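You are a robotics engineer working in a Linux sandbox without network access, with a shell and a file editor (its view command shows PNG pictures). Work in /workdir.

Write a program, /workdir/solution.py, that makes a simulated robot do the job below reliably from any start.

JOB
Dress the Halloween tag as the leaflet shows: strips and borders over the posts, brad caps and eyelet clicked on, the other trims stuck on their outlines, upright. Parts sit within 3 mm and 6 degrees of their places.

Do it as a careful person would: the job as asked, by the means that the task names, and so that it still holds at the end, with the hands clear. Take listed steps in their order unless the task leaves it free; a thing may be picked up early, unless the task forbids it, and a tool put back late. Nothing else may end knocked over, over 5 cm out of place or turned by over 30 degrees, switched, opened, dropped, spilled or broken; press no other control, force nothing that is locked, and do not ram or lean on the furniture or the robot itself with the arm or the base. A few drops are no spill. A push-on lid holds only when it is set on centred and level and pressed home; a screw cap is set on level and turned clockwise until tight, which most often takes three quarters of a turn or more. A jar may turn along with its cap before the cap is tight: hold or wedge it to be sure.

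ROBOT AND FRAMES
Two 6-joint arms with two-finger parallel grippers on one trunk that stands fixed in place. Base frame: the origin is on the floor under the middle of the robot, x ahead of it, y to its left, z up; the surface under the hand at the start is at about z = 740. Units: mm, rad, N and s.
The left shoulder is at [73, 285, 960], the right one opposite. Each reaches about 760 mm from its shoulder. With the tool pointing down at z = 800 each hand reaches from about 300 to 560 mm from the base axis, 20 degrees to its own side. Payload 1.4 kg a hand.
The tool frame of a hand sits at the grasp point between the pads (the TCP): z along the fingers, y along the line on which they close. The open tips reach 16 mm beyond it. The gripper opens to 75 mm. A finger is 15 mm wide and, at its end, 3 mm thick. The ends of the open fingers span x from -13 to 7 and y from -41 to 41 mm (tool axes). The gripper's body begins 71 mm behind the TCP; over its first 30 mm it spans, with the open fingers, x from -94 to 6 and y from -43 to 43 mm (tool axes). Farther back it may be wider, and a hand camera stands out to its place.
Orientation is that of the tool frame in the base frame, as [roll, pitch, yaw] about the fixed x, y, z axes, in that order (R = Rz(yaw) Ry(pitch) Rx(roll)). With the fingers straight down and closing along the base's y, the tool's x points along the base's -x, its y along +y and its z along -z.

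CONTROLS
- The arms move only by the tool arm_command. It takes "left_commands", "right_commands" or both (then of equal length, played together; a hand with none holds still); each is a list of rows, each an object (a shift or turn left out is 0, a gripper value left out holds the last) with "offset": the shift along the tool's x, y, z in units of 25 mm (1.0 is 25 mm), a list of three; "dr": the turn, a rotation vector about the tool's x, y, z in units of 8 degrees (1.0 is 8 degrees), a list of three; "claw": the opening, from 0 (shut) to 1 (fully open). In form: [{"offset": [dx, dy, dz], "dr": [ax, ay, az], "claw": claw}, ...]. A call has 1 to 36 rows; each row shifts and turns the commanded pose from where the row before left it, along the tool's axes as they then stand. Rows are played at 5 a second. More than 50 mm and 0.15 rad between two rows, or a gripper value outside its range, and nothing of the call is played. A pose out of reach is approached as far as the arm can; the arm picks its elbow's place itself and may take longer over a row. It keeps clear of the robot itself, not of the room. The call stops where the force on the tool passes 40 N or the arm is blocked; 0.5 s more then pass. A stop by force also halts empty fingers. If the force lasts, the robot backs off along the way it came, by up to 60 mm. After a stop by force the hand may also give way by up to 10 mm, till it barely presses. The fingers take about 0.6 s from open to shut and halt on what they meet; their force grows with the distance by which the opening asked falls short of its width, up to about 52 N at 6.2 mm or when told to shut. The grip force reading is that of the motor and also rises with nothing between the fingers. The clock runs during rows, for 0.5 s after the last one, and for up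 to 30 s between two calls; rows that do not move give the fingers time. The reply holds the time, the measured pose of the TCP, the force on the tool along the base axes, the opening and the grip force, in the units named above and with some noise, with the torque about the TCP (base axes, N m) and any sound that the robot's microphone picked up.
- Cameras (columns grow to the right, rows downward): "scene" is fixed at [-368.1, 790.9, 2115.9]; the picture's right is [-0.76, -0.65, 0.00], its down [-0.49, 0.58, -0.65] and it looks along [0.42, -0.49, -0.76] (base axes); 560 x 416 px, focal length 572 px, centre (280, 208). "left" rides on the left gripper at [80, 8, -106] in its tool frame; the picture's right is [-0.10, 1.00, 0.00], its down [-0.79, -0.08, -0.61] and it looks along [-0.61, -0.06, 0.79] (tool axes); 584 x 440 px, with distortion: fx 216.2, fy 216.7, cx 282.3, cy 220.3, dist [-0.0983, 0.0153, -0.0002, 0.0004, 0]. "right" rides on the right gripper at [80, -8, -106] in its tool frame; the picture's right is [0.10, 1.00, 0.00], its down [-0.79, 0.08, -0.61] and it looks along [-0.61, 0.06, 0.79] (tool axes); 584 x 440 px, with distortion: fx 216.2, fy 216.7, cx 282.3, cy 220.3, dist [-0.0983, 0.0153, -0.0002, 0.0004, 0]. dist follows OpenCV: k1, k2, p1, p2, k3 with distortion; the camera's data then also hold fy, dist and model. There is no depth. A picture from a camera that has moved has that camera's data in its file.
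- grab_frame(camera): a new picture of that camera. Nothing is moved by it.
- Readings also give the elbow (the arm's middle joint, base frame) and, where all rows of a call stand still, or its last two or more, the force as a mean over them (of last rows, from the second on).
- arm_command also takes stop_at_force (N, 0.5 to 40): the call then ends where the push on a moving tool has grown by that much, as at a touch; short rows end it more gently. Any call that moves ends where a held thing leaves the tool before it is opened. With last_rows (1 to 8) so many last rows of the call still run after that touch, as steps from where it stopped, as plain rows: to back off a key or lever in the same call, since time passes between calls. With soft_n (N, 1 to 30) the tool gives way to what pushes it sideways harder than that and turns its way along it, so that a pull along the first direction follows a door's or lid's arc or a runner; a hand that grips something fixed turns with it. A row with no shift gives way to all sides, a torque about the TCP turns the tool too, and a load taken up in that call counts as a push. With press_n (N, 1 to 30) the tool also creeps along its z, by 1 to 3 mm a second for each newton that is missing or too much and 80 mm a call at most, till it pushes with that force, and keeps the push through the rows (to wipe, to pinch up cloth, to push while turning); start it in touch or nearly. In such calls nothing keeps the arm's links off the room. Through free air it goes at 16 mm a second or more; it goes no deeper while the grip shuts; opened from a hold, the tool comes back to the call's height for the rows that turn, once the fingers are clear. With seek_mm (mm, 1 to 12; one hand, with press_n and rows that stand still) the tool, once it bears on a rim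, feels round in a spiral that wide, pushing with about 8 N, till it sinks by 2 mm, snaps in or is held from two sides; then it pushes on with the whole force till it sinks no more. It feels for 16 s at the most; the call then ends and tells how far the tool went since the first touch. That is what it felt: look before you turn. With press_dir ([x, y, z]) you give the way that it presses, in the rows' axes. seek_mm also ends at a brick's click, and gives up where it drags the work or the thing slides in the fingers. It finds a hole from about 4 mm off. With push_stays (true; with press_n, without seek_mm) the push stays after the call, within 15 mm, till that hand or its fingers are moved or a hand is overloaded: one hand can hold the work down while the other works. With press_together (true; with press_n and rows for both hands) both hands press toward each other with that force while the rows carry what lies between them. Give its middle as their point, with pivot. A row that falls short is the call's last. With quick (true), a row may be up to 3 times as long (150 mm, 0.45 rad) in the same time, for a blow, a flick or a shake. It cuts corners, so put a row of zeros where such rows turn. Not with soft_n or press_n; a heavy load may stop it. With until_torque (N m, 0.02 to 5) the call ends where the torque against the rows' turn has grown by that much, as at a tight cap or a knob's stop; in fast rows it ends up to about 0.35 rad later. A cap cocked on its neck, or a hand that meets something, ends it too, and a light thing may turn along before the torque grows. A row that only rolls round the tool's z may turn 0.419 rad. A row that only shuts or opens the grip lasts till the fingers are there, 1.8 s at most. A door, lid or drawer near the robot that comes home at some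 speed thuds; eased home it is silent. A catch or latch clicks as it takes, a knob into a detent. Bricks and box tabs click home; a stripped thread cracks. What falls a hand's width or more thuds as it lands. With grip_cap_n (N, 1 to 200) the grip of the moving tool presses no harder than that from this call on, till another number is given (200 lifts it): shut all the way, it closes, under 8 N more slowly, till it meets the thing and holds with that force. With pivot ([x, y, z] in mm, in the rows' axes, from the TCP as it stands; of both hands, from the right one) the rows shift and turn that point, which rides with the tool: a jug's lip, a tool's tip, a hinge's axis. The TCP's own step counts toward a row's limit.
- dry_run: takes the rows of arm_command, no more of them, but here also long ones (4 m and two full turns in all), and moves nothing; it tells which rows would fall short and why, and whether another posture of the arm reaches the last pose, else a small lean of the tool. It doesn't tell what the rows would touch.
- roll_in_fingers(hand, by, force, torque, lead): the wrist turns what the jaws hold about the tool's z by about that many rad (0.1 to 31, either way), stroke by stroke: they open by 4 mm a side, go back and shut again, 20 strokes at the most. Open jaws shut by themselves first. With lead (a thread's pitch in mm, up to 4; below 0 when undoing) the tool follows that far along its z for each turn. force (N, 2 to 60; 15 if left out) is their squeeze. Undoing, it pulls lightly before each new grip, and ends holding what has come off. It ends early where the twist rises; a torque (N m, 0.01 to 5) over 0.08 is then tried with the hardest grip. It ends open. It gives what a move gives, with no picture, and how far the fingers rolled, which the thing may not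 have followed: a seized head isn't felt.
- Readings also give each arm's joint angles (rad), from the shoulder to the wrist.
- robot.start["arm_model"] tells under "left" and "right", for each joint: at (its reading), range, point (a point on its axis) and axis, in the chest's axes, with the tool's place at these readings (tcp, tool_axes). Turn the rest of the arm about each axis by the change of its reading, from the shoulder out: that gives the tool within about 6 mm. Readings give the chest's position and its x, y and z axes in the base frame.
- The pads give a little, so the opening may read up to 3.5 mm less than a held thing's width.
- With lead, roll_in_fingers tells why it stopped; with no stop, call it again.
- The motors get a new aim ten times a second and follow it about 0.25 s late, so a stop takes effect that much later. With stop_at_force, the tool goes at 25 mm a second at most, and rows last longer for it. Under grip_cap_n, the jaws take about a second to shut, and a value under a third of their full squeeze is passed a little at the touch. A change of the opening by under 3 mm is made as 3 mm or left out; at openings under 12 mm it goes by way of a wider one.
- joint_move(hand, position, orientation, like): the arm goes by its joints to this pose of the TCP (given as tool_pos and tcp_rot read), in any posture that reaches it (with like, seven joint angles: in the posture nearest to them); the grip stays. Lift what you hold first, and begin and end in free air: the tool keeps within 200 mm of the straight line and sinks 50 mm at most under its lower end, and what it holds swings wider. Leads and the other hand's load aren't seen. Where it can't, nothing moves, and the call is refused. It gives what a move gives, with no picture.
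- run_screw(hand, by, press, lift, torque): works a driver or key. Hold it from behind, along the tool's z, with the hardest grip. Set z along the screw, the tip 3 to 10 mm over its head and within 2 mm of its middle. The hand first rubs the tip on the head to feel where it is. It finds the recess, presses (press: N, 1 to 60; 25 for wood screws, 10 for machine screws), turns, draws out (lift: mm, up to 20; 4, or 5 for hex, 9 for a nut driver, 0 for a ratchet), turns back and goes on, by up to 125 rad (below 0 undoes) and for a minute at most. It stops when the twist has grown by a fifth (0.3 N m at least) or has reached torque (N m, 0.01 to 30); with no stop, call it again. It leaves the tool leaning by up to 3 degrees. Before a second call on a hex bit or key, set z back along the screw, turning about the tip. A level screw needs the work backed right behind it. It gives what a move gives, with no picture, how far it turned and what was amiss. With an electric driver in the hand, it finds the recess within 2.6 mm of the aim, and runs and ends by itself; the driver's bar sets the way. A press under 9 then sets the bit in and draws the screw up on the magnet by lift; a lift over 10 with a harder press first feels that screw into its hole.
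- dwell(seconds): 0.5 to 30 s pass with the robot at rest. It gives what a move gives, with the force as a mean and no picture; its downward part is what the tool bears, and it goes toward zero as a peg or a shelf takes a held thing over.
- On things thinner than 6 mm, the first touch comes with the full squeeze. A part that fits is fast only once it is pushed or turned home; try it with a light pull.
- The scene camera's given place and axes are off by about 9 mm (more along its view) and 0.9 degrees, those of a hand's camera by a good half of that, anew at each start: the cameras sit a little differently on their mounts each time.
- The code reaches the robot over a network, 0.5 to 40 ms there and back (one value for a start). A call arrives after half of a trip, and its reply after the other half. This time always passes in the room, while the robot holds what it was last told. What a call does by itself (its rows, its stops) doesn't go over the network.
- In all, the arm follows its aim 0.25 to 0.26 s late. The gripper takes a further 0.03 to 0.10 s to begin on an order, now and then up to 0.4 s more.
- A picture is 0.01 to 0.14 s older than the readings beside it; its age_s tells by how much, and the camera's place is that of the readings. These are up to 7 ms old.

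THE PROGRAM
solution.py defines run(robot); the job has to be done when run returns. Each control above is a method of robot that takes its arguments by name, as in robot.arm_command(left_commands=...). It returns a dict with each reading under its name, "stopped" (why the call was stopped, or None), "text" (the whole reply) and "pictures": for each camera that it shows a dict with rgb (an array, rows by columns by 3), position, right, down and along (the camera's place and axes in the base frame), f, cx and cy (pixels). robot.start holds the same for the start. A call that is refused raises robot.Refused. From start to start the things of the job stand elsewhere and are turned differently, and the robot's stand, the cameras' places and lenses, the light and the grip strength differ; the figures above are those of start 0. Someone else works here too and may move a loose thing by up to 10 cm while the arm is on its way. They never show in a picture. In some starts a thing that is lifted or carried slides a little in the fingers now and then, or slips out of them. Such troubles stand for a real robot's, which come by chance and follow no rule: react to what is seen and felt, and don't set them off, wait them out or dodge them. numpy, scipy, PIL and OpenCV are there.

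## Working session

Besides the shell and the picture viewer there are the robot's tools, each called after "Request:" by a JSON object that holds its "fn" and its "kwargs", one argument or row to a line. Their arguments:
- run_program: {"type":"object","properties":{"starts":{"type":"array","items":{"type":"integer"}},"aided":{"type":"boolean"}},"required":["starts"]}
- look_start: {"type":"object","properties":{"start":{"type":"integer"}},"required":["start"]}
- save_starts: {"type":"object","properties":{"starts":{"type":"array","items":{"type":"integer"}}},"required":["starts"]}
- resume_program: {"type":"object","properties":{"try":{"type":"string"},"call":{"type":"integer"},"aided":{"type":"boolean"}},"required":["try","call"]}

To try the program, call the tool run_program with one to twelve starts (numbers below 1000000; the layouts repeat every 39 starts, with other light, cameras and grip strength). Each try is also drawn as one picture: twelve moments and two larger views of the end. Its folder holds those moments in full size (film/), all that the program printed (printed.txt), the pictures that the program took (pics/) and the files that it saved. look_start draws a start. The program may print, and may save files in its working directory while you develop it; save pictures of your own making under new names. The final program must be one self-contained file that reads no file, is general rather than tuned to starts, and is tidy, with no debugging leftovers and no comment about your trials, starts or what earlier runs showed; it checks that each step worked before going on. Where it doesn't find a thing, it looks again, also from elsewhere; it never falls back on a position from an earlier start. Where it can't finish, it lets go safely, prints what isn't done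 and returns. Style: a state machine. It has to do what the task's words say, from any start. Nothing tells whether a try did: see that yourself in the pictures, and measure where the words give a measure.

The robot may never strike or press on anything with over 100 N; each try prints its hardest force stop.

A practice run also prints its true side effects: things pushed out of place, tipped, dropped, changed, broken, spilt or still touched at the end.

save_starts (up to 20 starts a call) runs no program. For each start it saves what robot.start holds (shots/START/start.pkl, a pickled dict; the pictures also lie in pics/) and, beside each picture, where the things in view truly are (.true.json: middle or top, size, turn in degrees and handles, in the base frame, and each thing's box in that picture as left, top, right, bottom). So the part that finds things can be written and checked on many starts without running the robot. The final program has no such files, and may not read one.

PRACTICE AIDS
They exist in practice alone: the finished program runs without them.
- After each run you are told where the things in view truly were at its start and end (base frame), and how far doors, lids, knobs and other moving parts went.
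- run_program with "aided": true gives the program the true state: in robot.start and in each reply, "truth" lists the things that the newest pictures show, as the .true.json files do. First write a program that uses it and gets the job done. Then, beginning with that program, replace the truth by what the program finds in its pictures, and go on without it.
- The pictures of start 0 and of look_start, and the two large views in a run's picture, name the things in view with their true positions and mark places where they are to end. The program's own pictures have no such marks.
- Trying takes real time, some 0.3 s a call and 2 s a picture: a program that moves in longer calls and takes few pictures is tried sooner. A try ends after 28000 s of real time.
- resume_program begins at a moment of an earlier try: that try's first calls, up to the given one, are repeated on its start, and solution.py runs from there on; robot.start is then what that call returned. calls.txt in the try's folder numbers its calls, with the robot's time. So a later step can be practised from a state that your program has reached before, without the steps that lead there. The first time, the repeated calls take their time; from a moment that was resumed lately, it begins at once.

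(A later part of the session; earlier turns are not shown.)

```bash
cd /workdir && cat src/b_kit.py src/c_vision.py
```

```text
# ---------------------------------------------------------------- the kit

TABLE_Z, BOARD_Z, STAND_Z = -13.0, -5.0, 3.0        # heights in the tag's frame
BOARD = box(-180, 150, -330, 330)

# Tints: the change of log colour (r, g, b) from outside a patch to inside it.
LIGHT, DARK = np.array([1, 1, 1]) / 3, np.array([-1, -1, -1]) / 3
GOLD, ORANGE, RED = np.array([0, 0.6, -0.6]), np.array([0.7, -0.3, -0.4]), np.array([1.0, 0, 0])
PURPLE, GREEN, WHITE = np.array([0, -0.8, 0.8]), np.array([-1.0, 1.0, 0]), np.array([-0.5, 0, 1.0])
NO_PROBES = np.zeros((0, 14))


def probe_rows(points, along, outward, tint, width=0.0, room=99.0):
    """Probes: place, direction along and out of the edge, tint, width (lines only), free room beside it."""
    return np.c_[points, along, outward, np.tile(np.r_[tint, width, room], (len(points), 1))]


def edge(outline, z, tint, pitch=2.0, **kind):
    """Probes round a closed outline at height z."""
    outline = np.asarray(outline, np.float32)
    if cv2.contourArea(outline, oriented=True) < 0:
        outline = outline[::-1]
    outline = at_height(np.r_[outline, outline[:1]], z)
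    sides = np.diff(outline, axis=0)
    run = np.r_[0, np.cumsum(np.linalg.norm(sides, axis=1))]
    count = max(6, round(run[-1] / pitch))
    marks = (np.arange(count) + 0.5) / count * run[-1]
    points = np.stack([np.interp(marks, run, outline[:, k]) for k in range(3)], 1)
    along = unit(sides)[np.searchsorted(run, marks) - 1]
    return probe_rows(points, along, np.cross(along, EZ), tint, **kind)


def dots(centres, size, room):
    points = at_height(centres, 0)
    return np.concatenate([probe_rows(points, np.tile(a, (len(points), 1)), np.tile(b, (len(points), 1)),
                                      LIGHT, size, room) for a, b in ((EX, EY), (EY, EX))])


class Shape:
    """What a thing looks like.

    marks: edges printed on its top; rim: the top edge of a wall that reaches down to the foot;
    solids: convex bodies, of which those with a tint are known by their outline.
    """

    def __init__(self, marks=(), rim=(), solids=(), contrast=0.15, facing_up=True, foot=0.0):
        self.marks, self.rim = np.concatenate([NO_PROBES, *marks]), np.concatenate([NO_PROBES, *rim])
        self.solids, self.contrast, self.facing_up, self.foot = solids, contrast, facing_up, foot


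@dataclass
class Kind:
    """A sort of part.  Its own frame lies at the middle of its underside, x toward the tag's top."""
    name: str
    shape: Shape
    outline: np.ndarray
    height: float
    grips: list = field(default_factory=list)       # x, y, heading of the closing line (degrees), width
    tint: np.ndarray = None                         # round parts are found by their colour

    @property
    def radius(self):
        return float(np.linalg.norm(self.outline, axis=1).max())

    @property
    def round(self):
        return self.tint is not None


TAG_OUTLINE = mirrored(120, 36, 96, 60, -120, 60)
POSTS, POST_HEIGHT, EYELET_HOLE = pairs(76, 50, 76, -50, -100, 50, -100, -50), 11.5, (104, 0)
STARS = np.array([(11 * i, 11 * j + 5.5 * (i % 2)) for i in range(-10, 11) for j in range(-5, 6 - i % 2)])
STARS = STARS[STARS[:, 0] + abs(STARS[:, 1]) < 150]
PLAQUE = mirrored(14.1, 0, 11.9, 17.5, 0, 15.0, -11.9, 17.5, -14.1, 0)
BOTTLE = mirrored(17.4, 6, 15.7, 10.2, 11.5, 11.8, -3.5, 11.8, -7.6, 10.2, -9.3, 6, -9.8, 3, -15.5, 3, -16.2, 5,
                  -17.6, 5)[:, ::-1]
TAG_LINES = [box(7, 59, -37.1, 37.1), PLAQUE + (-20, 20.5), BOTTLE + (-20, -20.5),
             *(ring(11.1, 32, (-59, y)) for y in (28, 0, -28))]
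TAG = Shape([*(edge(line, 0, LIGHT, 4, width=1.0, room=12) for line in TAG_LINES), dots(STARS, 3.0, 4.5)],
            [edge(TAG_OUTLINE, 0, DARK, 6)], contrast=0.07, foot=BOARD_Z)
TAG_BODY = Shape([edge(TAG_OUTLINE, 0, DARK, 6)], contrast=0.12)


def holes(*centres):
    return [edge(ring(2.85, 16, centre), 3, DARK, 1.5, room=4) for centre in centres]


def strip_kind():
    outline = box(-102, 102, -7, 7)
    ends = edge(outline, 3, ORANGE, 1.5)
    shape = Shape(holes((88, 0), (-88, 0)), [edge(outline, 3, ORANGE, 4), ends[abs(ends[:, 0]) > 101]], contrast=0.1)
    return Kind("strip", shape, outline, 3, [(x, 0, 90, 14) for x in (0, -25, -50)])


def bone_kind():
    bone = union(pairs(-4.3, 7.6, 0.1, 8.8, 4.3, -7.6, -0.1, -8.8),
                 *(ring(2.9, 24, np.multiply(centre, side)) for centre in ((-0.5, 8.7), (-3.7, 7.8)) for side in (1, -1)))
    outline = union(box(-7.5, 7.5, -60, 60), *(ring(5, 24, (x, y * 8.9)) for x in (-5, 5) for y in range(-4, 5)))
    shape = Shape([*(edge(bone + (0, y), 3, LIGHT, room=4) for y in (27, 0, -27)), *holes((0, 50), (0, -50))],
                  [edge(outline, 3, -RED, 2.5)])
    return Kind("bone border", shape, outline, 3, [(0, y, 0, 20) for y in (0, 18, -18, 31, -31)])


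def pumpkin_kind():
    wide = mirrored(4.2, 0, 3.6, 5.8, 0.3, 9.3, -4, 10.6, -8, 9.7, -11.2, 6.6, -12.3, 0)
    tall = mirrored(7.4, 0, 7.1, 4, 4, 7, -2, 8.4, -7, 7.6, -11, 4.7, -12.3, 0)
    outline = np.r_[pairs(15.3, -29, 13.7, 15, 10.5, 36), mirrored(6.6, 38, 6.6, 60, -9.2, 60, -9.2, 40, -14.3, 40)]
    rim = edge(outline, 3, -RED, 2.5)
    bodies = np.concatenate([edge(body + (0, y), 3, RED, room=5)
                             for body, y in ((wide, 28.6), (tall, 9.5), (wide, -9.4), (tall, -28.7))])
    clear = (abs(bodies[:, 7]) < 0.8) | (abs(bodies[:, 1]) > 35)
    eyes = [edge(ring(1, 12) * (2.6, 1.5) + (-0.1, y), 3, -RED, room=3) for y in (12.5, 6.4, -25.6, -31.6)]
    shape = Shape([bodies[clear], *eyes, *holes((0, 50), (0, -50))], [rim[rim[:, 0] < 6.7]])
    return Kind("pumpkin border", shape, outline, 3, [(0, y, 0, 29) for y in (9, -29)])


def cat_kind():
    cat = pairs(7.8, -13.2, 5.2, -16.3, 5.3, -20, 7.8, -23.3, 0, -23.8, -3.4, -22, -7, -25, -12, -26.2, -17.7, -25.3,
                -18, -27.3, -21.1, -27.3, -21.1, -11.2, -17.7, -11.2, -17.4, -12.7, -12, -11.8, -7, -13, -3.5, -15.4, 0, -12.8)
    moon = pairs(21, 22.3, 21, 26.5, 18, 30.6, 13, 32.2, 8, 30.7, 5, 26.5, 4.7, 23, 5.8, 20, 8.3, 17.4, 7.8, 22, 10, 25.3,
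                 14, 26.7, 18, 25.6)
    outline = box(-27, 27, -38, 38)
    shape = Shape([edge(cat, 5, DARK, 1.5), edge(moon, 5, LIGHT, 3, room=4), edge(box(-24.6, 24.6, -35.4, 35.4), 5, -ORANGE, 4)],
                  [edge(outline, 5, ORANGE, 4)], contrast=0.1)
    return Kind("cat picture", shape, outline, 5, [(0, y, 0, 54) for y in (0, 14, -14, 26, -26)])


def bat_kind():
    outline = mirrored(6, 2.7, 3.3, 3, 3.3, 6, 5.5, 9, -0.5, 17.5, -1, 12.7, -4.5, 10.2, -3.3, 7.3, -5.7, 4.2, -6.1, 0)
    return Kind("bat", Shape(rim=[edge(outline, 7, DARK, 1.2)], contrast=0.25), outline, 7, [(0, 0, 0, 12), (0, 0, 90, 35)])


def label_kind(name, face, tint, grips):
    outline = face * (np.ptp(face, axis=0) + 1.8) / np.ptp(face, axis=0)
    return Kind(name, Shape([edge(face, 7, tint, 1.5)], contrast=0.25), outline, 7, grips)


def rosette_kind(name, tint):
    shape = Shape([edge(ring(4.55), 13, WHITE, 1.2, room=5)], solids=[Solid(lathe((11.35, 0), (11.35, 13)), tint)])
    return Kind(name, shape, ring(11.6), 13, tint=tint)


STRIP, BONES, PUMPKINS, CAT, BAT = strip_kind(), bone_kind(), pumpkin_kind(), cat_kind(), bat_kind()
POISON = label_kind("poison label", PLAQUE, LIGHT, [(0, 0, 0, 30), (0, 0, 90, 32)])
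VENOM = label_kind("venom label", BOTTLE, np.array([0, 1.0, 0]), [(0, 4, 0, 25), (0, 0, 90, 37)])
ROSETTES = [rosette_kind("orange rosette", ORANGE), rosette_kind("purple rosette", PURPLE), rosette_kind("green rosette", GREEN)]
CAP = Kind("brad cap", Shape(solids=[Solid(lathe((8, 0), (8, 9), (6.5, 10.8), (3.5, 11.8), (0.1, 12.1)), GOLD)]),
           ring(8), 12, tint=GOLD)
EYELET = Kind("eyelet", Shape(solids=[Solid(lathe((9, 0), (9, 8)), GOLD), Solid(lathe((3.3, -4.5), (4.3, -3.3), (4.3, 0)), GOLD),
                                      Solid(lathe((3.2, 11), (10, 26)), WHITE)]), ring(9), 27, tint=GOLD)
STAND = Kind("stand", Shape([edge(box(-9, 9, -9, 9), 8, LIGHT)]), box(-9, 9, -9, 9), 8)

# The hand, in the tool's frame, with y counted from a finger's inner face.
TIP, TIP_HALF_WIDTH = 14.8, 7.0
FINGER_EDGE = np.array([(6.5, 22.9, -50.0), (6.6, 15.6, -32.5), (6.4, 7.5, -13.0), (6.4, 5.1, 0.3), (6.5, 2.6, 14.0),
                        (5.3, 0.4, 14.9), (-4.4, 0.0, 14.1), (-17.1, 0.1, 0.4), (-30.1, 1.0, -14.2), (-43.4, 1.9, -28.8)])
FINGER_CUTS = np.array([(TIP, -7, 7, 0, 3), (8, -12, 7, 0, 4), (0, -18, 7, 0, 5.3), (-13, -32, 7, 0.5, 8),
                        (-32, -60, 7, 1, 16), (-43, -92, 8, 2, 21), (-66, -92, 11, 3, 24)])     # z, x range, y range
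FINGER_SOLIDS = [[Solid(np.concatenate([at_height(box(*cut[1:]) * (1, side), cut[0]) for cut in cuts]))
                  for cuts in (FINGER_CUTS[:4], FINGER_CUTS[3:])] for side in (1, -1)]
HAND_BODY = Solid(prism(box(-94, 11, -45, 45), -190, -64))
CAMERA_BODY = Solid(prism(box(66, 102, -24, 24), -138, -97))


def finger_shape(gap):
    """The outlines that the two fingers show to their own camera."""
    groups = []
    for side in (1, -1):
        corners = (FINGER_EDGE + EY * gap / 2) * (1, side, 1)
        for a, b in zip(corners, corners[1:]):
            count = 2 + int(norm(b - a) / 3.5)
            points = a + (b - a) * (np.arange(count)[:, None] + 0.5) / count
            along = np.tile(unit(b - a), (count, 1))
            groups.append(probe_rows(points, along, -side * unit(np.cross(along, points - (80, 0, -106))), DARK))
    return Shape(groups, contrast=0.25, facing_up=False)


def hand_blockers(tool, gap):
    return [(HAND_BODY, tool)] + [(solid, tool @ frame(EY * side * gap / 2))
                                  for side, solids in zip((1, -1), FINGER_SOLIDS) for solid in solids]


# ---------------------------------------------------------------- pictures and pose fitting

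SAMPLES = np.arange(-6, 7)
STEP_FILTER = -SAMPLES * np.exp(-SAMPLES ** 2 / 4.5)
STEP_FILTER /= STEP_FILTER[:6].sum()
LINE_FILTER = (1 - SAMPLES ** 2 / 5) * np.exp(-SAMPLES ** 2 / 10)
LINE_FILTER = (LINE_FILTER - LINE_FILTER.mean()) / 2.5


@dataclass
class Fit:
    pose: np.ndarray        # in the tag's frame
    cov: np.ndarray         # in the thing's own axes
    score: float            # share of the probes in view that found their edge
    count: int              # how many did


class View:
    """One picture of a hand camera, with the camera's place and what stands in its way."""

    def __init__(self, picture):
        self.rgb = np.asarray(picture["rgb"], np.float32)
        self.focal = np.array([picture["f"], picture.get("fy", picture["f"])])
        self.centre = np.array([picture["cx"], picture["cy"]]) - 0.5
        self.dist = np.array(picture.get("dist", np.zeros(5)), float)
        self.pose = np.eye(4)
        self.blockers = []

    def project(self, points):
        local = carry(inv(self.pose), points)
        xy = local[..., :2] / np.maximum(local[..., 2:], 1.0)
        x, y = xy[..., :1], xy[..., 1:]
        r2 = np.minimum(x * x + y * y, 9)
        k1, k2, p1, p2, k3 = self.dist
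        xy = xy * (1 + r2 * (k1 + r2 * (k2 + r2 * k3)))
        xy += np.concatenate([2 * p1 * x * y + p2 * (r2 + 2 * x * x), 2 * p2 * x * y + p1 * (r2 + 2 * y * y)], -1)
        return np.where(local[..., 2:] > 5, xy * self.focal + self.centre, -1e4)

    def rays(self, pixels):
        matrix = np.array([[self.focal[0], 0, self.centre[0]], [0, self.focal[1], self.centre[1]], [0, 0, 1]])
        xy = cv2.undistortPointsIter(np.reshape(pixels, (-1, 1, 2)).astype(float), matrix, self.dist,
                                     None, None, (3, 20, 1e-6)).reshape(-1, 2)
        return unit(at_height(xy, 1) @ self.pose[:3, :3].T)

    def on_plane(self, pixels, z):
        eye, rays = self.pose[:3, 3], self.rays(pixels)
        return eye + rays * ((z - eye[2]) / np.minimum(rays[:, 2], -1e-3))[:, None]

    def sample(self, pixels):
        pixels = np.asarray(pixels, np.float32)
        return cv2.remap(self.rgb, pixels.reshape(len(pixels), -1, 2), None, cv2.INTER_CUBIC,
                         borderMode=cv2.BORDER_REPLICATE).reshape(*pixels.shape[:-1], 3)

    def sees(self, points, margin=1.0):
        pixels = self.project(points)
        seen = (pixels > 4).all(1) & (pixels < np.array(self.rgb.shape[1::-1]) - 5).all(1)
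        for solid, pose in self.blockers:
            back = inv(pose)
            seen &= ~solid.hides(carry(back, self.pose[:3, 3]), carry(back, points), margin)
        return seen

    def silhouette(self, solid, pose):
        """Probes round the outline that a convex body shows."""
        pixels = self.project(carry(pose, solid.corners))
        local = carry(inv(self.pose) @ pose, solid.corners)
        if (local[:, 2] < 5).any():
            return NO_PROBES
        order = cv2.convexHull((local[:, :2] / local[:, 2:]).astype(np.float32), returnPoints=False).ravel()
        order = np.r_[order, order[0]]
        corners = solid.corners[order]
        run = np.r_[0, np.cumsum(np.linalg.norm(np.diff(pixels[order], axis=0), axis=1))]
        count = int(np.clip(run[-1] / 3, 16, 160))
        marks = (np.arange(count) + 0.5) / count * run[-1]
        points = np.stack([np.interp(marks, run, corners[:, k]) for k in range(3)], 1)
        along = unit(np.diff(corners, axis=0))[np.searchsorted(run, marks) - 1]
        outward = unit(np.cross(along, points - carry(inv(pose), self.pose[:3, 3])))
        return probe_rows(points, along, outward, solid.tint)

    def probes(self, shape, pose):
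        """The shape's probes that this picture should show."""
        eye = carry(inv(pose), self.pose[:3, 3])
        rim = shape.rim.copy()
        rim[((eye - rim[:, :3]) * rim[:, 6:9]).sum(1) > 0, 2] = shape.foot
        groups = [rim, shape.marks[shape.marks[:, 2] < eye[2]] if shape.facing_up else shape.marks]
        for solid in shape.solids:
            if solid.tint is not None:
                rows = self.silhouette(solid, pose)
                for other in shape.solids:
                    if other is not solid:
                        rows = rows[~other.hides(eye, rows[:, :3], 0.3)]
                groups.append(rows)
        rows = np.concatenate(groups)
        return rows[self.sees(carry(pose, rows[:, :3]))] if len(rows) else rows

    def measure(self, rows, pose, reach):
        """Look for each probe's edge across its line, up to reach pixels away.

        Gives the offsets in pixels, their rates of change with the pose, the contrasts,
        and which probes were fit to be used.
        """
        points, turn = carry(pose, rows[:, :3]), pose[:3, :3]
        pixels = self.project(points)
        rate = np.stack([self.project(points + 0.05 * axis) - pixels for axis in turn.T], -1) / 0.05
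        along = unit(np.einsum("nij,nj->ni", rate, rows[:, 3:6]))
        across = np.c_[along[:, 1], -along[:, 0]]
        scale = np.einsum("ni,nij,nj->n", across, rate, rows[:, 6:9])
        across *= np.sign(scale)[:, None]
        width, room = rows[:, 12] * abs(scale), rows[:, 13] * abs(scale)
        pitch = np.maximum(np.maximum(0.5, width / 5), reach / 12)
        half = int(math.ceil(reach / max(0.5, reach / 12))) + 1
        offsets = np.arange(-half - 6, half + 7) * pitch[:, None]
        line = pixels[:, None] + offsets[..., None] * across[:, None]
        profile = sum(self.sample(line + side * along[:, None]) for side in (-0.8, 0, 0.8)) / 3 + 12
        signal = np.log(np.maximum(profile, 1)) if reach > 3 else profile / profile.mean(1, keepdims=True)
        windows = np.lib.stride_tricks.sliding_window_view(signal, 13, 1)
        change = np.einsum("nsck,nk->nsc", windows, np.where(rows[:, 12:13] > 0, LINE_FILTER, STEP_FILTER))
        answer = np.einsum("nsc,nc->ns", change, rows[:, 9:12])
        glare = profile[:, 6:-6].min(2).max(1) > 205
        either = np.maximum(answer, change.mean(2) * 0.7)
        answer = np.where((glare & (rows[:, 9] > 0))[:, None], either, answer)
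        left, middle, right, offsets = answer[:, :-2], answer[:, 1:-1], answer[:, 2:], offsets[:, 7:-7]
        peaks = (middle >= left) & (middle > right) & (abs(offsets) <= np.minimum(reach + 0.5, room)[:, None])
        merit = np.where(peaks, middle * np.exp(-0.5 * (offsets / reach) ** 2), -1)
        pick = np.arange(len(rows)), merit.argmax(1)
        bend = np.minimum(left[pick] - 2 * middle[pick] + right[pick], -1e-9)
        offset = offsets[pick] + pitch * np.clip(0.5 * (left[pick] - right[pick]) / bend, -1, 1)
        gradient = np.einsum("ni,nij->nj", across, rate)
        usable = room >= min(reach, 8)
        contrast = np.where((merit[pick] > 0) & usable, middle[pick], 0)
        return offset, np.c_[gradient, np.cross(rows[:, :3], gradient)], contrast, usable

    def fit(self, shape, guess, cov, reach=5.0, start=None):
        """Move a shape from its guessed pose, with that covariance, onto its edges in the picture."""
        pose, prior = guess if start is None else start, np.linalg.inv(cov)
        reaches = np.geomspace(reach, 1.5, 2 + int(2.2 * math.log(reach / 1.5)))
        for reach in reaches:
            rows = self.probes(shape, pose)
            if len(rows) < 6:
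                return Fit(guess, cov, 0.0, 0)
            offset, rate, contrast, usable = self.measure(rows, pose, reach)
            trust = np.clip(contrast / shape.contrast - 0.5, 0, 1)
            moved, step = untwist(inv(guess) @ pose), np.zeros(6)
            for slack in np.geomspace(reach, max(0.3, reach / 6), 5):
                miss = offset - rate @ step
                weight = trust / (1 + (miss / slack) ** 2) ** 2
                weight *= min(1, 60 / (weight.sum() + 1e-9)) / max(0.35, reach / 5) ** 2
                known = prior + rate.T @ (rate * weight[:, None])
                step = np.linalg.solve(known, rate.T @ (weight * offset) - prior @ moved)
            pose = pose @ twist(step)
        found = int(((abs(offset - rate @ step) < 0.8) & (contrast > shape.contrast * 0.7)).sum())
        return Fit(pose, np.linalg.inv(known), found / max(usable.sum(), 1), found)

    def from_above(self, centre, half, z, step):
        """The plane at height z as a square picture in log colour, and where it is in view."""
        count = 4 * int(half / step / 4 + 1)
        axis = np.arange(-count, count + 1, 4) * step
        coarse = at_height(np.stack(np.meshgrid(axis, axis, indexing="ij"), -1).reshape(-1, 2) + centre[:2], z)
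        layers = np.c_[self.project(coarse), self.sees(coarse, 2.0)].reshape(len(axis), -1, 3).astype(np.float32)
        layers = cv2.warpAffine(layers, np.eye(2, 3) * 4, (2 * count + 1,) * 2)
        return np.log(np.maximum(self.sample(layers[..., :2]), 0) + 12), layers[..., 2] > 0.99

    def scan(self, shape, centre, half, z, yaws, step=1.25, count=3):
        """Likely poses of a flat shape that lies at height z, up to half away from the centre."""
        rows = np.r_[shape.marks, shape.rim]
        rows = rows[::1 + len(rows) // 130]
        border = int(np.linalg.norm(rows[:, :2], axis=1).max() / step) + 2
        image, seen = self.from_above(centre, half + border * step, z + rows[:, 2].max(), step)
        size = len(image) - 2 * border

        @functools.lru_cache(None)
        def slopes(tint):
            level = cv2.GaussianBlur(image @ np.float32(tint), (0, 0), 0.8)
            return np.gradient(level)

        @functools.lru_cache(None)
        def answer(tint, heading):
            along_x, along_y = slopes(tint)
            steep = np.hypot(along_x, along_y) + 1e-6
            facing = -(along_x * math.cos(heading * math.pi / 8) + along_y * math.sin(heading * math.pi / 8)) / steep
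            value = np.maximum(facing, 0) ** 4 * np.minimum(steep / (0.3 * shape.contrast), 1) ** 2
            return np.where(seen, cv2.dilate(value, np.ones((3, 3))), np.float32(0.4))

        scores = np.zeros((len(yaws), size, size), np.float32)
        for score, yaw in zip(scores, yaws):
            cells = np.round(rows[:, :3] @ rot(EZ * yaw).T / step).astype(int) + border
            headings = np.round((np.arctan2(rows[:, 7], rows[:, 6]) + yaw) * 8 / math.pi).astype(int) % 16
            for (i, j, _), heading, tint in zip(cells, headings, rows[:, 9:12]):
                score += answer(tuple(tint), heading)[i:i + size, j:j + size]
        best, poses = cv2.GaussianBlur(scores.max(0), (0, 0), 0.7) / len(rows), []
        while len(poses) < count and best.max() > 0.5:
            i, j = np.unravel_index(best.argmax(), best.shape)
            poses.append(flat(*(centre[:2] + (np.array([i, j]) - size // 2) * step), z, yaws[scores[:, i, j].argmax()]))
            cv2.circle(best, (int(j), int(i)), int(12 / step), 0, -1)
        return poses

    def patches(self, tint, least=0.25):
        """Middles of the patches that stand out from their surroundings by this tint, strongest first."""
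        level = cv2.GaussianBlur(np.log(self.rgb + 12) @ np.float32(tint), (0, 0), 1.2)
        level -= cv2.morphologyEx(level, cv2.MORPH_OPEN, np.ones((61, 61), np.uint8))
        count, labels, _, middles = cv2.connectedComponentsWithStats((level > least).astype(np.uint8))
        return middles[1:]
```

```bash
cd /workdir && cat src/d_arm.py dev/x1.py dev/x2.py
```

```text
# ---------------------------------------------------------------- one arm

JOINT_LOW = np.array([-2.583, -1.536, 0.035, -1.536, 0.035, -2.059])
JOINT_HIGH = np.array([3.019, 2.059, 3.054, 1.536, 3.107, 2.059])
UPPER_ARM, FOREARM, ELBOW_BEND, WRIST, TOOL = 264.0, 252.24, 0.2402, 74.0, np.array([44.0, 0.0, 166.3])
FRICTION = np.array([5, 16, -11, -8, 9, 9]) * 1e-3      # how far each joint trails its aim
STIFFNESS = np.array([80, 80, 80, 10, 10, 10]) * 1e3    # N mm per rad
FULL_GAP = 75.0
TAG_GUESS = (465.0, 30.0, 753.0)                        # in the base frame, before it is seen

# What the readings do not tell: one vector of errors, learnt from pictures of the tag.
OFFSET, PLAY, SAG, BASE, MOUNT = slice(0, 6), slice(6, 12), slice(12, 15), slice(15, 21), slice(21, 27)
ERROR_SIZES = np.r_[[0.04] * 6, [0.0015] * 6, [0.004] * 3, [80, 80, 10], [0.02, 0.02, 0.08], [3.5, 3.5, 6], [0.006] * 3]


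def spin(axis, angle):
    c, s = math.cos(angle), math.sin(angle)
    return np.array([[[1, 0, 0], [0, c, -s], [0, s, c]], [[c, 0, s], [0, 1, 0], [-s, 0, c]],
                     [[c, -s, 0], [s, c, 0], [0, 0, 1]]][axis])


def tool_turn(yaw, tilt=0.0, roll=0.0):
    """Fingers down, then leant: tilt swings them away from the camera, roll lowers one of them."""
    return spin(2, yaw) @ spin(0, roll) @ spin(1, -tilt) @ np.diag([-1.0, 1.0, -1.0])


def links(sign, q):
    """The tool's pose in the base frame, and each joint's axis and a point on it."""
    turn = spin(2, sign * q[0])
    points, axes = [np.array([60.0, -300.0 * sign, 960.0])], [sign * EZ] + [turn[:, 1]] * 3
    points.append(points[0] + 20 * turn[:, 0])
    for angle, link in zip(q[1:4], ((0, 0, UPPER_ARM), (-60, 0, 245), (0, 0, WRIST))):
        turn = turn @ spin(1, angle)
        points.append(points[-1] + turn @ link)
    axes.append(sign * turn[:, 0])
    turn = turn @ spin(0, sign * (q[4] - math.pi / 2)) @ spin(2, sign * q[5])
    return frame(points[-1] + turn @ TOOL, turn), np.array(axes + [sign * turn[:, 2]]), np.array(points + points[-1:])


def joints_of(sign, pose):
    """Joint angles for a tool pose in the base frame, or None when the arm is too short."""
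    wrist = pose[:3, 3] - pose[:3, :3] @ TOOL - (60.0, -300.0 * sign, 960.0)
    heading = math.atan2(wrist[1], wrist[0])
    turn = spin(2, -heading) @ pose[:3, :3]
    pitch = (math.atan2(turn[0, 2], turn[2, 2]) + 1) % (2 * math.pi) - 1
    out, up = math.hypot(wrist[0], wrist[1]) - WRIST * math.sin(pitch) - 20, wrist[2] - WRIST * math.cos(pitch)
    bend = (out * out + up * up - UPPER_ARM ** 2 - FOREARM ** 2) / (2 * UPPER_ARM * FOREARM)
    if abs(bend) > 1:
        return None
    elbow = math.acos(bend)
    shoulder = math.atan2(out, up) - math.atan2(FOREARM * math.sin(elbow), UPPER_ARM + FOREARM * bend)
    return np.array([sign * heading, shoulder, elbow + ELBOW_BEND, pitch - shoulder - elbow - ELBOW_BEND,
                     math.pi / 2 - sign * math.asin(np.clip(turn[1, 2], -1, 1)),
                     sign * math.atan2(turn[1, 0], turn[1, 1])])


def weight_on_joints(q):
    """Rough gravity torque on shoulder, elbow and wrist, N m."""
    lean = np.sin(np.cumsum(q[1:4]) - (0, ELBOW_BEND, 0))
    return np.cumsum((lean * (8.5, 5.0, 1.0))[::-1])[::-1]


def camera_given(picture):
    u, _, v = np.linalg.svd(np.array([picture["right"], picture["down"], picture["along"]]).T)
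    return frame(picture["position"], u @ v)


class Arm:
    """Moves one hand to true poses in the tag's frame, and learns its own errors from what it sees."""

    def __init__(self, robot, side):
        self.robot, self.side, self.sign = robot, side, -1 if side == "left" else 1
        self.errors, self.cov = np.zeros(len(ERROR_SIZES)), np.diag(ERROR_SIZES ** 2)
        self.from_base = inv(frame(TAG_GUESS))
        self.q = None
        self.note(robot.start)
        self.aim = self.q.copy()
        self.given_mount = inv(links(self.sign, self.q)[0]) @ camera_given(robot.start["pictures"][side])

    def note(self, reply):
        side = self.side
        self.reply = reply
        self.gap, self.squeeze = reply[side + "_finger_gap"], reply[side + "_finger_force"]
        self.moved_to(frame(reply[side + "_tool_pos"], Rotation.from_euler("xyz", reply[side + "_tcp_rot"]).as_matrix()))

    def moved_to(self, reading):
        """Take a new reading; the play of each joint is forgotten as it turns."""
        q = joints_of(self.sign, reading)
        if q is None:
            q = np.delete(self.reply[self.side + "_joint angles"], 2)
        if self.q is not None:
            keep = np.ones(len(self.errors))
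            keep[PLAY] = 0.9 * np.exp(-abs(q - self.q) / 0.3)
            self.errors *= keep
            self.cov = self.cov * np.outer(keep, keep) + np.diag((1 - keep ** 2) * ERROR_SIZES ** 2)
        self.q = q

    def joint_errors(self, q, errors):
        return errors[OFFSET] + errors[PLAY] + np.r_[0, errors[SAG] * weight_on_joints(q), 0, 0]

    def base(self, errors):
        hub = frame((60.0, -300.0 * self.sign, 960.0))
        return self.from_base @ hub @ twist(errors[BASE]) @ inv(hub)

    def pose_at(self, q, errors=None):
        errors = self.errors if errors is None else errors
        return self.base(errors) @ links(self.sign, q + self.joint_errors(q, errors))[0]

    def mount(self, errors=None):
        return self.given_mount @ twist((self.errors if errors is None else errors)[MOUNT])

    @property
    def pose(self):
        return self.pose_at(self.q)

    def joints_for(self, pose):
        """The readings at which the tool truly has this pose, or None."""
        q = joints_of(self.sign, inv(self.base(self.errors)) @ pose)
        return None if q is None else q - self.joint_errors(q, self.errors)

    def camera(self, errors=None):
        return self.pose_at(self.q, errors) @ self.mount(errors)

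    def doubt(self, place):
        """For a pose that follows from the errors: its rates of change with them, and its covariance."""
        back, steps = inv(place(self.errors)), ERROR_SIZES * 1e-3
        rate = np.array([untwist(back @ place(self.errors + step)) for step in np.diag(steps)]).T / steps
        return rate, rate @ self.cov @ rate.T + spread(0.1, 0.03)

    def learn(self, place, pose, cov):
        """Take in that such a pose has turned out to be this one, with this covariance."""
        rate, doubt = self.doubt(place)
        gain = self.cov @ rate.T @ np.linalg.inv(doubt)
        for _ in range(3):
            self.errors = self.errors + gain @ untwist(inv(place(self.errors)) @ pose)
        self.cov = self.cov - gain @ (doubt - cov) @ gain.T

    def snap(self):
        picture = self.robot.grab_frame(camera=self.side)["pictures"][self.side]
        self.moved_to(camera_given(picture) @ inv(self.given_mount))
        view = View(picture)
        view.pose = self.camera()
        view.blockers = hand_blockers(self.pose, self.gap)
        return view

    def see_fingers(self, picture):
        """Learn how the camera sits on its mount from the open fingers in its picture."""
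        def place(errors):
            return inv(self.mount(errors))

        view, shape, doubt = View(picture), finger_shape(self.gap), self.doubt(place)[1]
        guess = place(self.errors)
        fit = max((view.fit(shape, guess, doubt, 14, frame(EZ * depth) @ guess) for depth in (0, -7, 7)),
                  key=lambda fit: fit.score)
        if fit.score > 0.45:
            self.learn(place, fit.pose, fit.cov)
        return fit.score > 0.45

    def see_tag(self, view, search=False, learn=True):
        """Correct the view's pose, and the errors, by the tag in the picture."""
        def place(errors):
            return inv(self.camera(errors))

        doubt = self.doubt(place)[1]
        reach = np.clip(2 + 2 * math.sqrt(doubt[:3, :3].trace()), 4, 10)
        starts = [None]
        if search:
            starts += [view.fit(TAG_BODY, pose, spread(15, 4), 10).pose
                       for pose in view.scan(TAG_BODY, np.zeros(2), search, 0, np.arange(-15, 16, 3) * DEG, 3.0)]
        fit = max((view.fit(TAG, np.eye(4), doubt, reach if start is None else 4, start) for start in starts),
                  key=lambda fit: fit.count)
        if fit.score < 0.4 or fit.count < 40:
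            return None
        correction = inv(fit.pose)
        if learn:
            self.learn(place, inv(correction @ view.pose), fit.cov)
        view.pose = correction @ view.pose
        view.blockers = hand_blockers(view.pose @ inv(self.mount()), self.gap) + view.blockers[5:]
        return fit

    def play(self, aims, claws=None, **options):
        """Send the arm through these joint aims, as rows that keep within a row's limits."""
        rows = []
        for aim, claw in zip(aims, claws or itertools.repeat(None)):
            step = untwist(inv(links(self.sign, self.aim)[0]) @ links(self.sign, aim)[0])
            count = int(max(norm(step[:3]) / 40, norm(step[3:]) / 0.12, abs(aim - self.aim).max() / 0.15)) + 1
            poses = [links(self.sign, q)[0] for q in np.linspace(self.aim, aim, count + 1)]
            for before, after in zip(poses, poses[1:]):
                step = untwist(inv(before) @ after)
                rows.append({"offset": (step[:3] / 25).tolist(), "dr": (step[3:] / (8 * DEG)).tolist()})
                if claw is not None:
                    rows[-1]["claw"] = float(np.clip(claw / FULL_GAP, 0, 1))
            self.aim = np.array(aim)
        for first in range(0, len(rows), 36):
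            self.note(self.robot.arm_command(**{self.side + "_commands": rows[first:first + 36]}, **options))
            if self.reply["stopped"]:
                self.aim = self.q.copy()
                return False
        return True

    def shaken(self, q, count=8, strength=1.5):
        """Aims that swing about q and die away, so that friction leaves no joint behind."""
        return [q + FRICTION * strength * (1 - 0.85 * k / count) * (-1) ** k for k in range(count)] + [q, q]


import pickle, time
np.set_printoptions(precision=2,suppress=True,linewidth=200)
LOG=[]
LAG=np.array([3.5,13,5,5,6,5])*1e-3
def rec(arm,view,tag,**k):
    LOG.append(dict(side=arm.side,tag=tag,rgb=view.rgb.astype(np.uint8),focal=view.focal,centre=view.centre,dist=view.dist,pose=view.pose.copy(),q=arm.q.copy(),aim=arm.aim.copy(),gap=arm.gap,tool=arm.pose,mount=arm.mount(),reply={k:v for k,v in arm.reply.items() if k not in('pictures','arm_model')},**k))
def look(arm,tag,search=False,learn=True,extra=(),**k):
    v=arm.snap(); v.blockers+=list(extra); before=v.pose.copy(); f=arm.see_tag(v,search,learn); rec(arm,v,tag,**k)
    LOG[-1]['tagfit']=f and (f.score,f.count); return v
def P(p,yaw=0,tilt=0,roll=0): return frame(p,tool_turn(yaw*DEG,tilt*DEG,roll*DEG))
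def move(arm,pose,claw=None,shake=False,via=None):
    poses=[]; a=arm.pose
    if via is not None:
        poses=[shifted(a,EZ*max(0,via-a[2,3])),shifted(pose,EZ*max(0,via-pose[2,3]))]
    aims=[]
    for b in poses+[pose]:
        n=int(max(norm(b[:3,3]-a[:3,3])/25,norm(rotvec(inv(a)@b))/.11))+1
        aims+=[arm.joints_for(blend(a,b,(k+1)/n)) for k in range(n)]; a=b
    if any(q is None or (q<JOINT_LOW).any() or (q>JOINT_HIGH).any() for q in aims): raise RuntimeError('no ik %s'%pose[:3,3])
    aims+=arm.shaken(aims[-1]) if shake else aims[-1:]
    ok=arm.play(aims,[claw]*len(aims))
    if not ok: print('STOP',arm.reply['stopped'])
    if shake: arm.aim=arm.q.copy()
    return ok
def steer(arm,pose,side=.7,up=.8,tries=6,pts=((0,0,TIP),)):
    for k in range(tries+1):
        e=carry(arm.pose,pts)-carry(pose,pts)
        if np.linalg.norm(e[:,:2],axis=1).max()<side and abs(e[:,2]).max()<up or k==tries: break
        goal=arm.joints_for(pose); miss=goal-arm.q; aim=arm.aim+miss; least=goal+np.clip(miss/2e-3,-1,1)*LAG*.9
        aim=np.where(abs(miss)<1e-3,(arm.aim+goal)/2,np.where((least-aim)*miss>0,least,aim))
        arm.play([(arm.aim+aim)/2,aim])
    if k==tries: print('   steer missed',e.mean(0))
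def sink(arm,pose,pitch=1.5):
    a=arm.pose; n=int(norm(pose[:3,3]-a[:3,3])/pitch)+2; goal=arm.joints_for(pose); lag=np.clip((goal-arm.q)/3e-3,-1,1)*LAG
    arm.play([arm.joints_for(blend(a,pose,(k+1)/n))+lag*min(1,(k+1)/2) for k in range(n)])
def claw(arm,gap,rows=3,**k):
    arm.play([arm.aim]*rows,[gap]*rows,**k); print('   claw',gap,'->',arm.gap,arm.squeeze,arm.reply['stopped'],sound(arm))
def sound(arm):
    return [l for l in arm.reply['text'].split('\n') if not l.startswith(('left','right','t:','chest','truth','stops so'))]
def push(arm,forces,q=None):
    q=arm.q.copy() if q is None else q; T,ax,pt=links(arm.sign,q); Jv=np.cross(ax,carry(T,(0,0,10))-pt)
    ok=arm.play([q+Jv@(-EZ*F)/STIFFNESS for F in forces]); print('   push',forces[-1],arm.pose[:3,3],arm.reply[arm.side+'_force'],arm.gap,arm.reply['stopped'],sound(arm)); return q
def truth(arm,name):
    for t in arm.robot.grab_frame(camera=arm.side).get('truth',[]):
        if name in t['name'] and abs(t['centre'][1]-ORIGIN[1])<70: print('   TRUE',t['name'],np.array(t['centre'])-ORIGIN,t['yaw'],t['tilt'])
def tipdrop(R): return max((R@(x,y,TIP))[2]*-1 for x in (-7,7) for y in (0,))
def wake(arm,robot):
    arm.see_fingers(robot.start['pictures'][arm.side]); s=-arm.sign
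    v=View(robot.start['pictures'][arm.side]); v.pose=arm.camera(); v.blockers=hand_blockers(arm.pose,75); print('first',arm.see_tag(v,200) is not None)
def calib(arm):
    s=-arm.sign
    for k,(p,y,t,r) in enumerate((((-20,30*s,110),-30*s,10,0),((-10,20*s,60),-75*s,15,0),((0,40*s,50),0,20,0),((-40,10*s,50),-40*s,-10,15))):
        move(arm,P(p,y,t,r),shake=True); look(arm,'cal',search=60 if k<2 else False)
def park(arm): move(arm,P((-150,-440*arm.sign,190),0,10),via=70)
ORIGIN=np.array([390,-15,753]); D6=np.array([1,1,1,57.3,57.3,57.3])
def grasp(yaw,tilt,gx,gy,tipz,roll=0):
    R=tool_turn(yaw*DEG,tilt*DEG,roll*DEG); return frame(np.array([gx,gy,tipz+tipdrop(R)])-R@(0,0,TIP)*(1,1,0),R)
def pick(arm,kind,pose,G,width,name,force=15):
    print('==',kind.name); z=pose[2,3]
    move(arm,shifted(pose@G,EZ*22),claw=width+14,shake=True,via=50)
    v=look(arm,'over '+name); f=v.fit(kind.shape,pose,spread((4,4,.5),(.5,.5,3)),7); print('  part %.2f'%f.score,untwist(f.pose)*D6); pose=flat(*f.pose[:2,3],z,0 if kind.round else yaw_of(f.pose))
    sink(arm,pose@G,2.5); steer(arm,pose@G,1.2,.6)
    v=look(arm,'at '+name); f=v.fit(kind.shape,pose,spread((2,2,.5),(.5,.5,2)),4)
    before=arm.pose; claw(arm,0,5,grip_cap_n=force)
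    held=inv(arm.pose)@f.pose; held[1,3]=inv(G)[1,3]
    move(arm,shifted(arm.pose,EZ*25)); return inhand(arm,kind,held,name,spread((1.5,1.5,.7),2))[0]
def inhand(arm,kind,held,name,cov):
    v=look(arm,'held '+name); f=v.fit(kind.shape,v.pose@inv(arm.mount())@held,cov,5); new=arm.mount()@inv(v.pose)@f.pose
    print('  held %.2f'%f.score,untwist(inv(held)@new)*D6); LOG[-1]['part']=f.pose; return new,f
def bring(arm,kind,held,target,name,above):
    move(arm,shifted(target,EZ*(above+9))@inv(held),shake=True,via=50); held,f=inhand(arm,kind,held,name,spread(.4,.5))
    pts=carry(held,at_height(kind.outline[::max(1,len(kind.outline)//4)],0)); hover=shifted(target,EZ*above)
    sink(arm,hover@inv(held)); steer(arm,hover@inv(held),.9,1.2,6,pts); look(arm,'hover '+name)
    steer(arm,hover@inv(held),.7,1.2,8,pts); return held
def finish(arm,kind,target,width,name):
    claw(arm,width+7); move(arm,shifted(arm.pose,EZ*35)); v=look(arm,'after '+name); f=v.fit(kind.shape,target,spread((2,2,.5),(1,1,2)),5); print('  final %.2f'%f.score,untwist(inv(target)@f.pose)*D6); truth(arm,name)
def do(arm,kind,home,target,yaw,tilt,grip,tipz,posts,name,z=3,yaw2=0):
    held=pick(arm,kind,flat(*home,z),grasp(yaw,tilt,*grip[:2],tipz),grip[3],name); target=target@flat(0,0,0,yaw2*DEG)
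    held=bring(arm,kind,held,target,name,(POST_HEIGHT-target[2,3]+2) if posts else 2.5)
    sink(arm,shifted(target,EZ*(2 if posts else -1))@inv(held),1.0); print('  down',untwist(inv(target)@arm.pose@held)*D6,sound(arm))
    look(arm,'down '+name,learn=False)
    if not posts:
        q=push(arm,[2,4,4]); push(arm,[8,8],q); push(arm,[4,1,1],q)
    finish(arm,kind,target,grip[3],name)
def cap(arm,home,z,post,yaw,tilt,yaw2,how):
    name='cap'; held=pick(arm,CAP,flat(*home,z),grasp(yaw,tilt,0,0,2.5),16,name,30)
    up=held[:3,2]; target=flat(*post,6,(yaw2-yaw)*DEG); held=bring(arm,CAP,held,target,name,7.5)
    sink(arm,shifted(target,EZ*1)@inv(held),1.0); print('  down',untwist(inv(target)@arm.pose@held)*D6,sound(arm)); look(arm,'down cap',learn=False)
    if how==0:
        q=arm.q.copy()
        for F in (4,8,12,16,20,25,30):
            push(arm,[F,F],q)
        look(arm,'pressed cap',learn=False); push(arm,[15,5,0],q)
    else:
        d=(arm.pose[:3,:3].T@-EZ).tolist()
        arm.note(arm.robot.arm_command(**{arm.side+'_commands':[{}]*3},press_n=25,seek_mm=4,press_dir=d)); print('  seek',untwist(inv(target)@arm.pose@held)*D6,arm.reply['stopped'],sound(arm),arm.reply[arm.side+'_force']); look(arm,'pressed cap',learn=False); arm.aim=arm.q.copy()
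    finish(arm,CAP,target,16,name)
def pull(arm,top=14):
    q=arm.q.copy(); z0=arm.pose[2,3]; T,ax,pt=links(arm.sign,q); Jv=np.cross(ax,carry(T,(0,0,10))-pt); out=[]
    for F in range(2,top+1,2):
        arm.play([q+Jv@(EZ*F)/STIFFNESS]*2); out.append((F,round(arm.pose[2,3]-z0,1),arm.reply[arm.side+'_force'][2],*sound(arm)))
        if arm.pose[2,3]-z0>7: break
    print('  pull',[tuple(map(str,o)) for o in out]); return arm.pose[2,3]-z0>7
def shove(arm,d,top=12):
    q=arm.q.copy(); p0=arm.pose[:3,3]; T,ax,pt=links(arm.sign,q); Jv=np.cross(ax,carry(T,(0,0,10))-pt); out=[]
    a=arm.pose
    for k in range(1,top):
        arm.play([arm.joints_for(shifted(a,np.array(d)*k*1.5))]*2); out.append('%.1f/%.1f%s'%((arm.pose[:3,3]-p0)@d,np.dot(arm.reply[arm.side+'_force'],d),sound(arm) or ''))
        if (arm.pose[:3,3]-p0)@d>10: break
    print('  shove',out)
```

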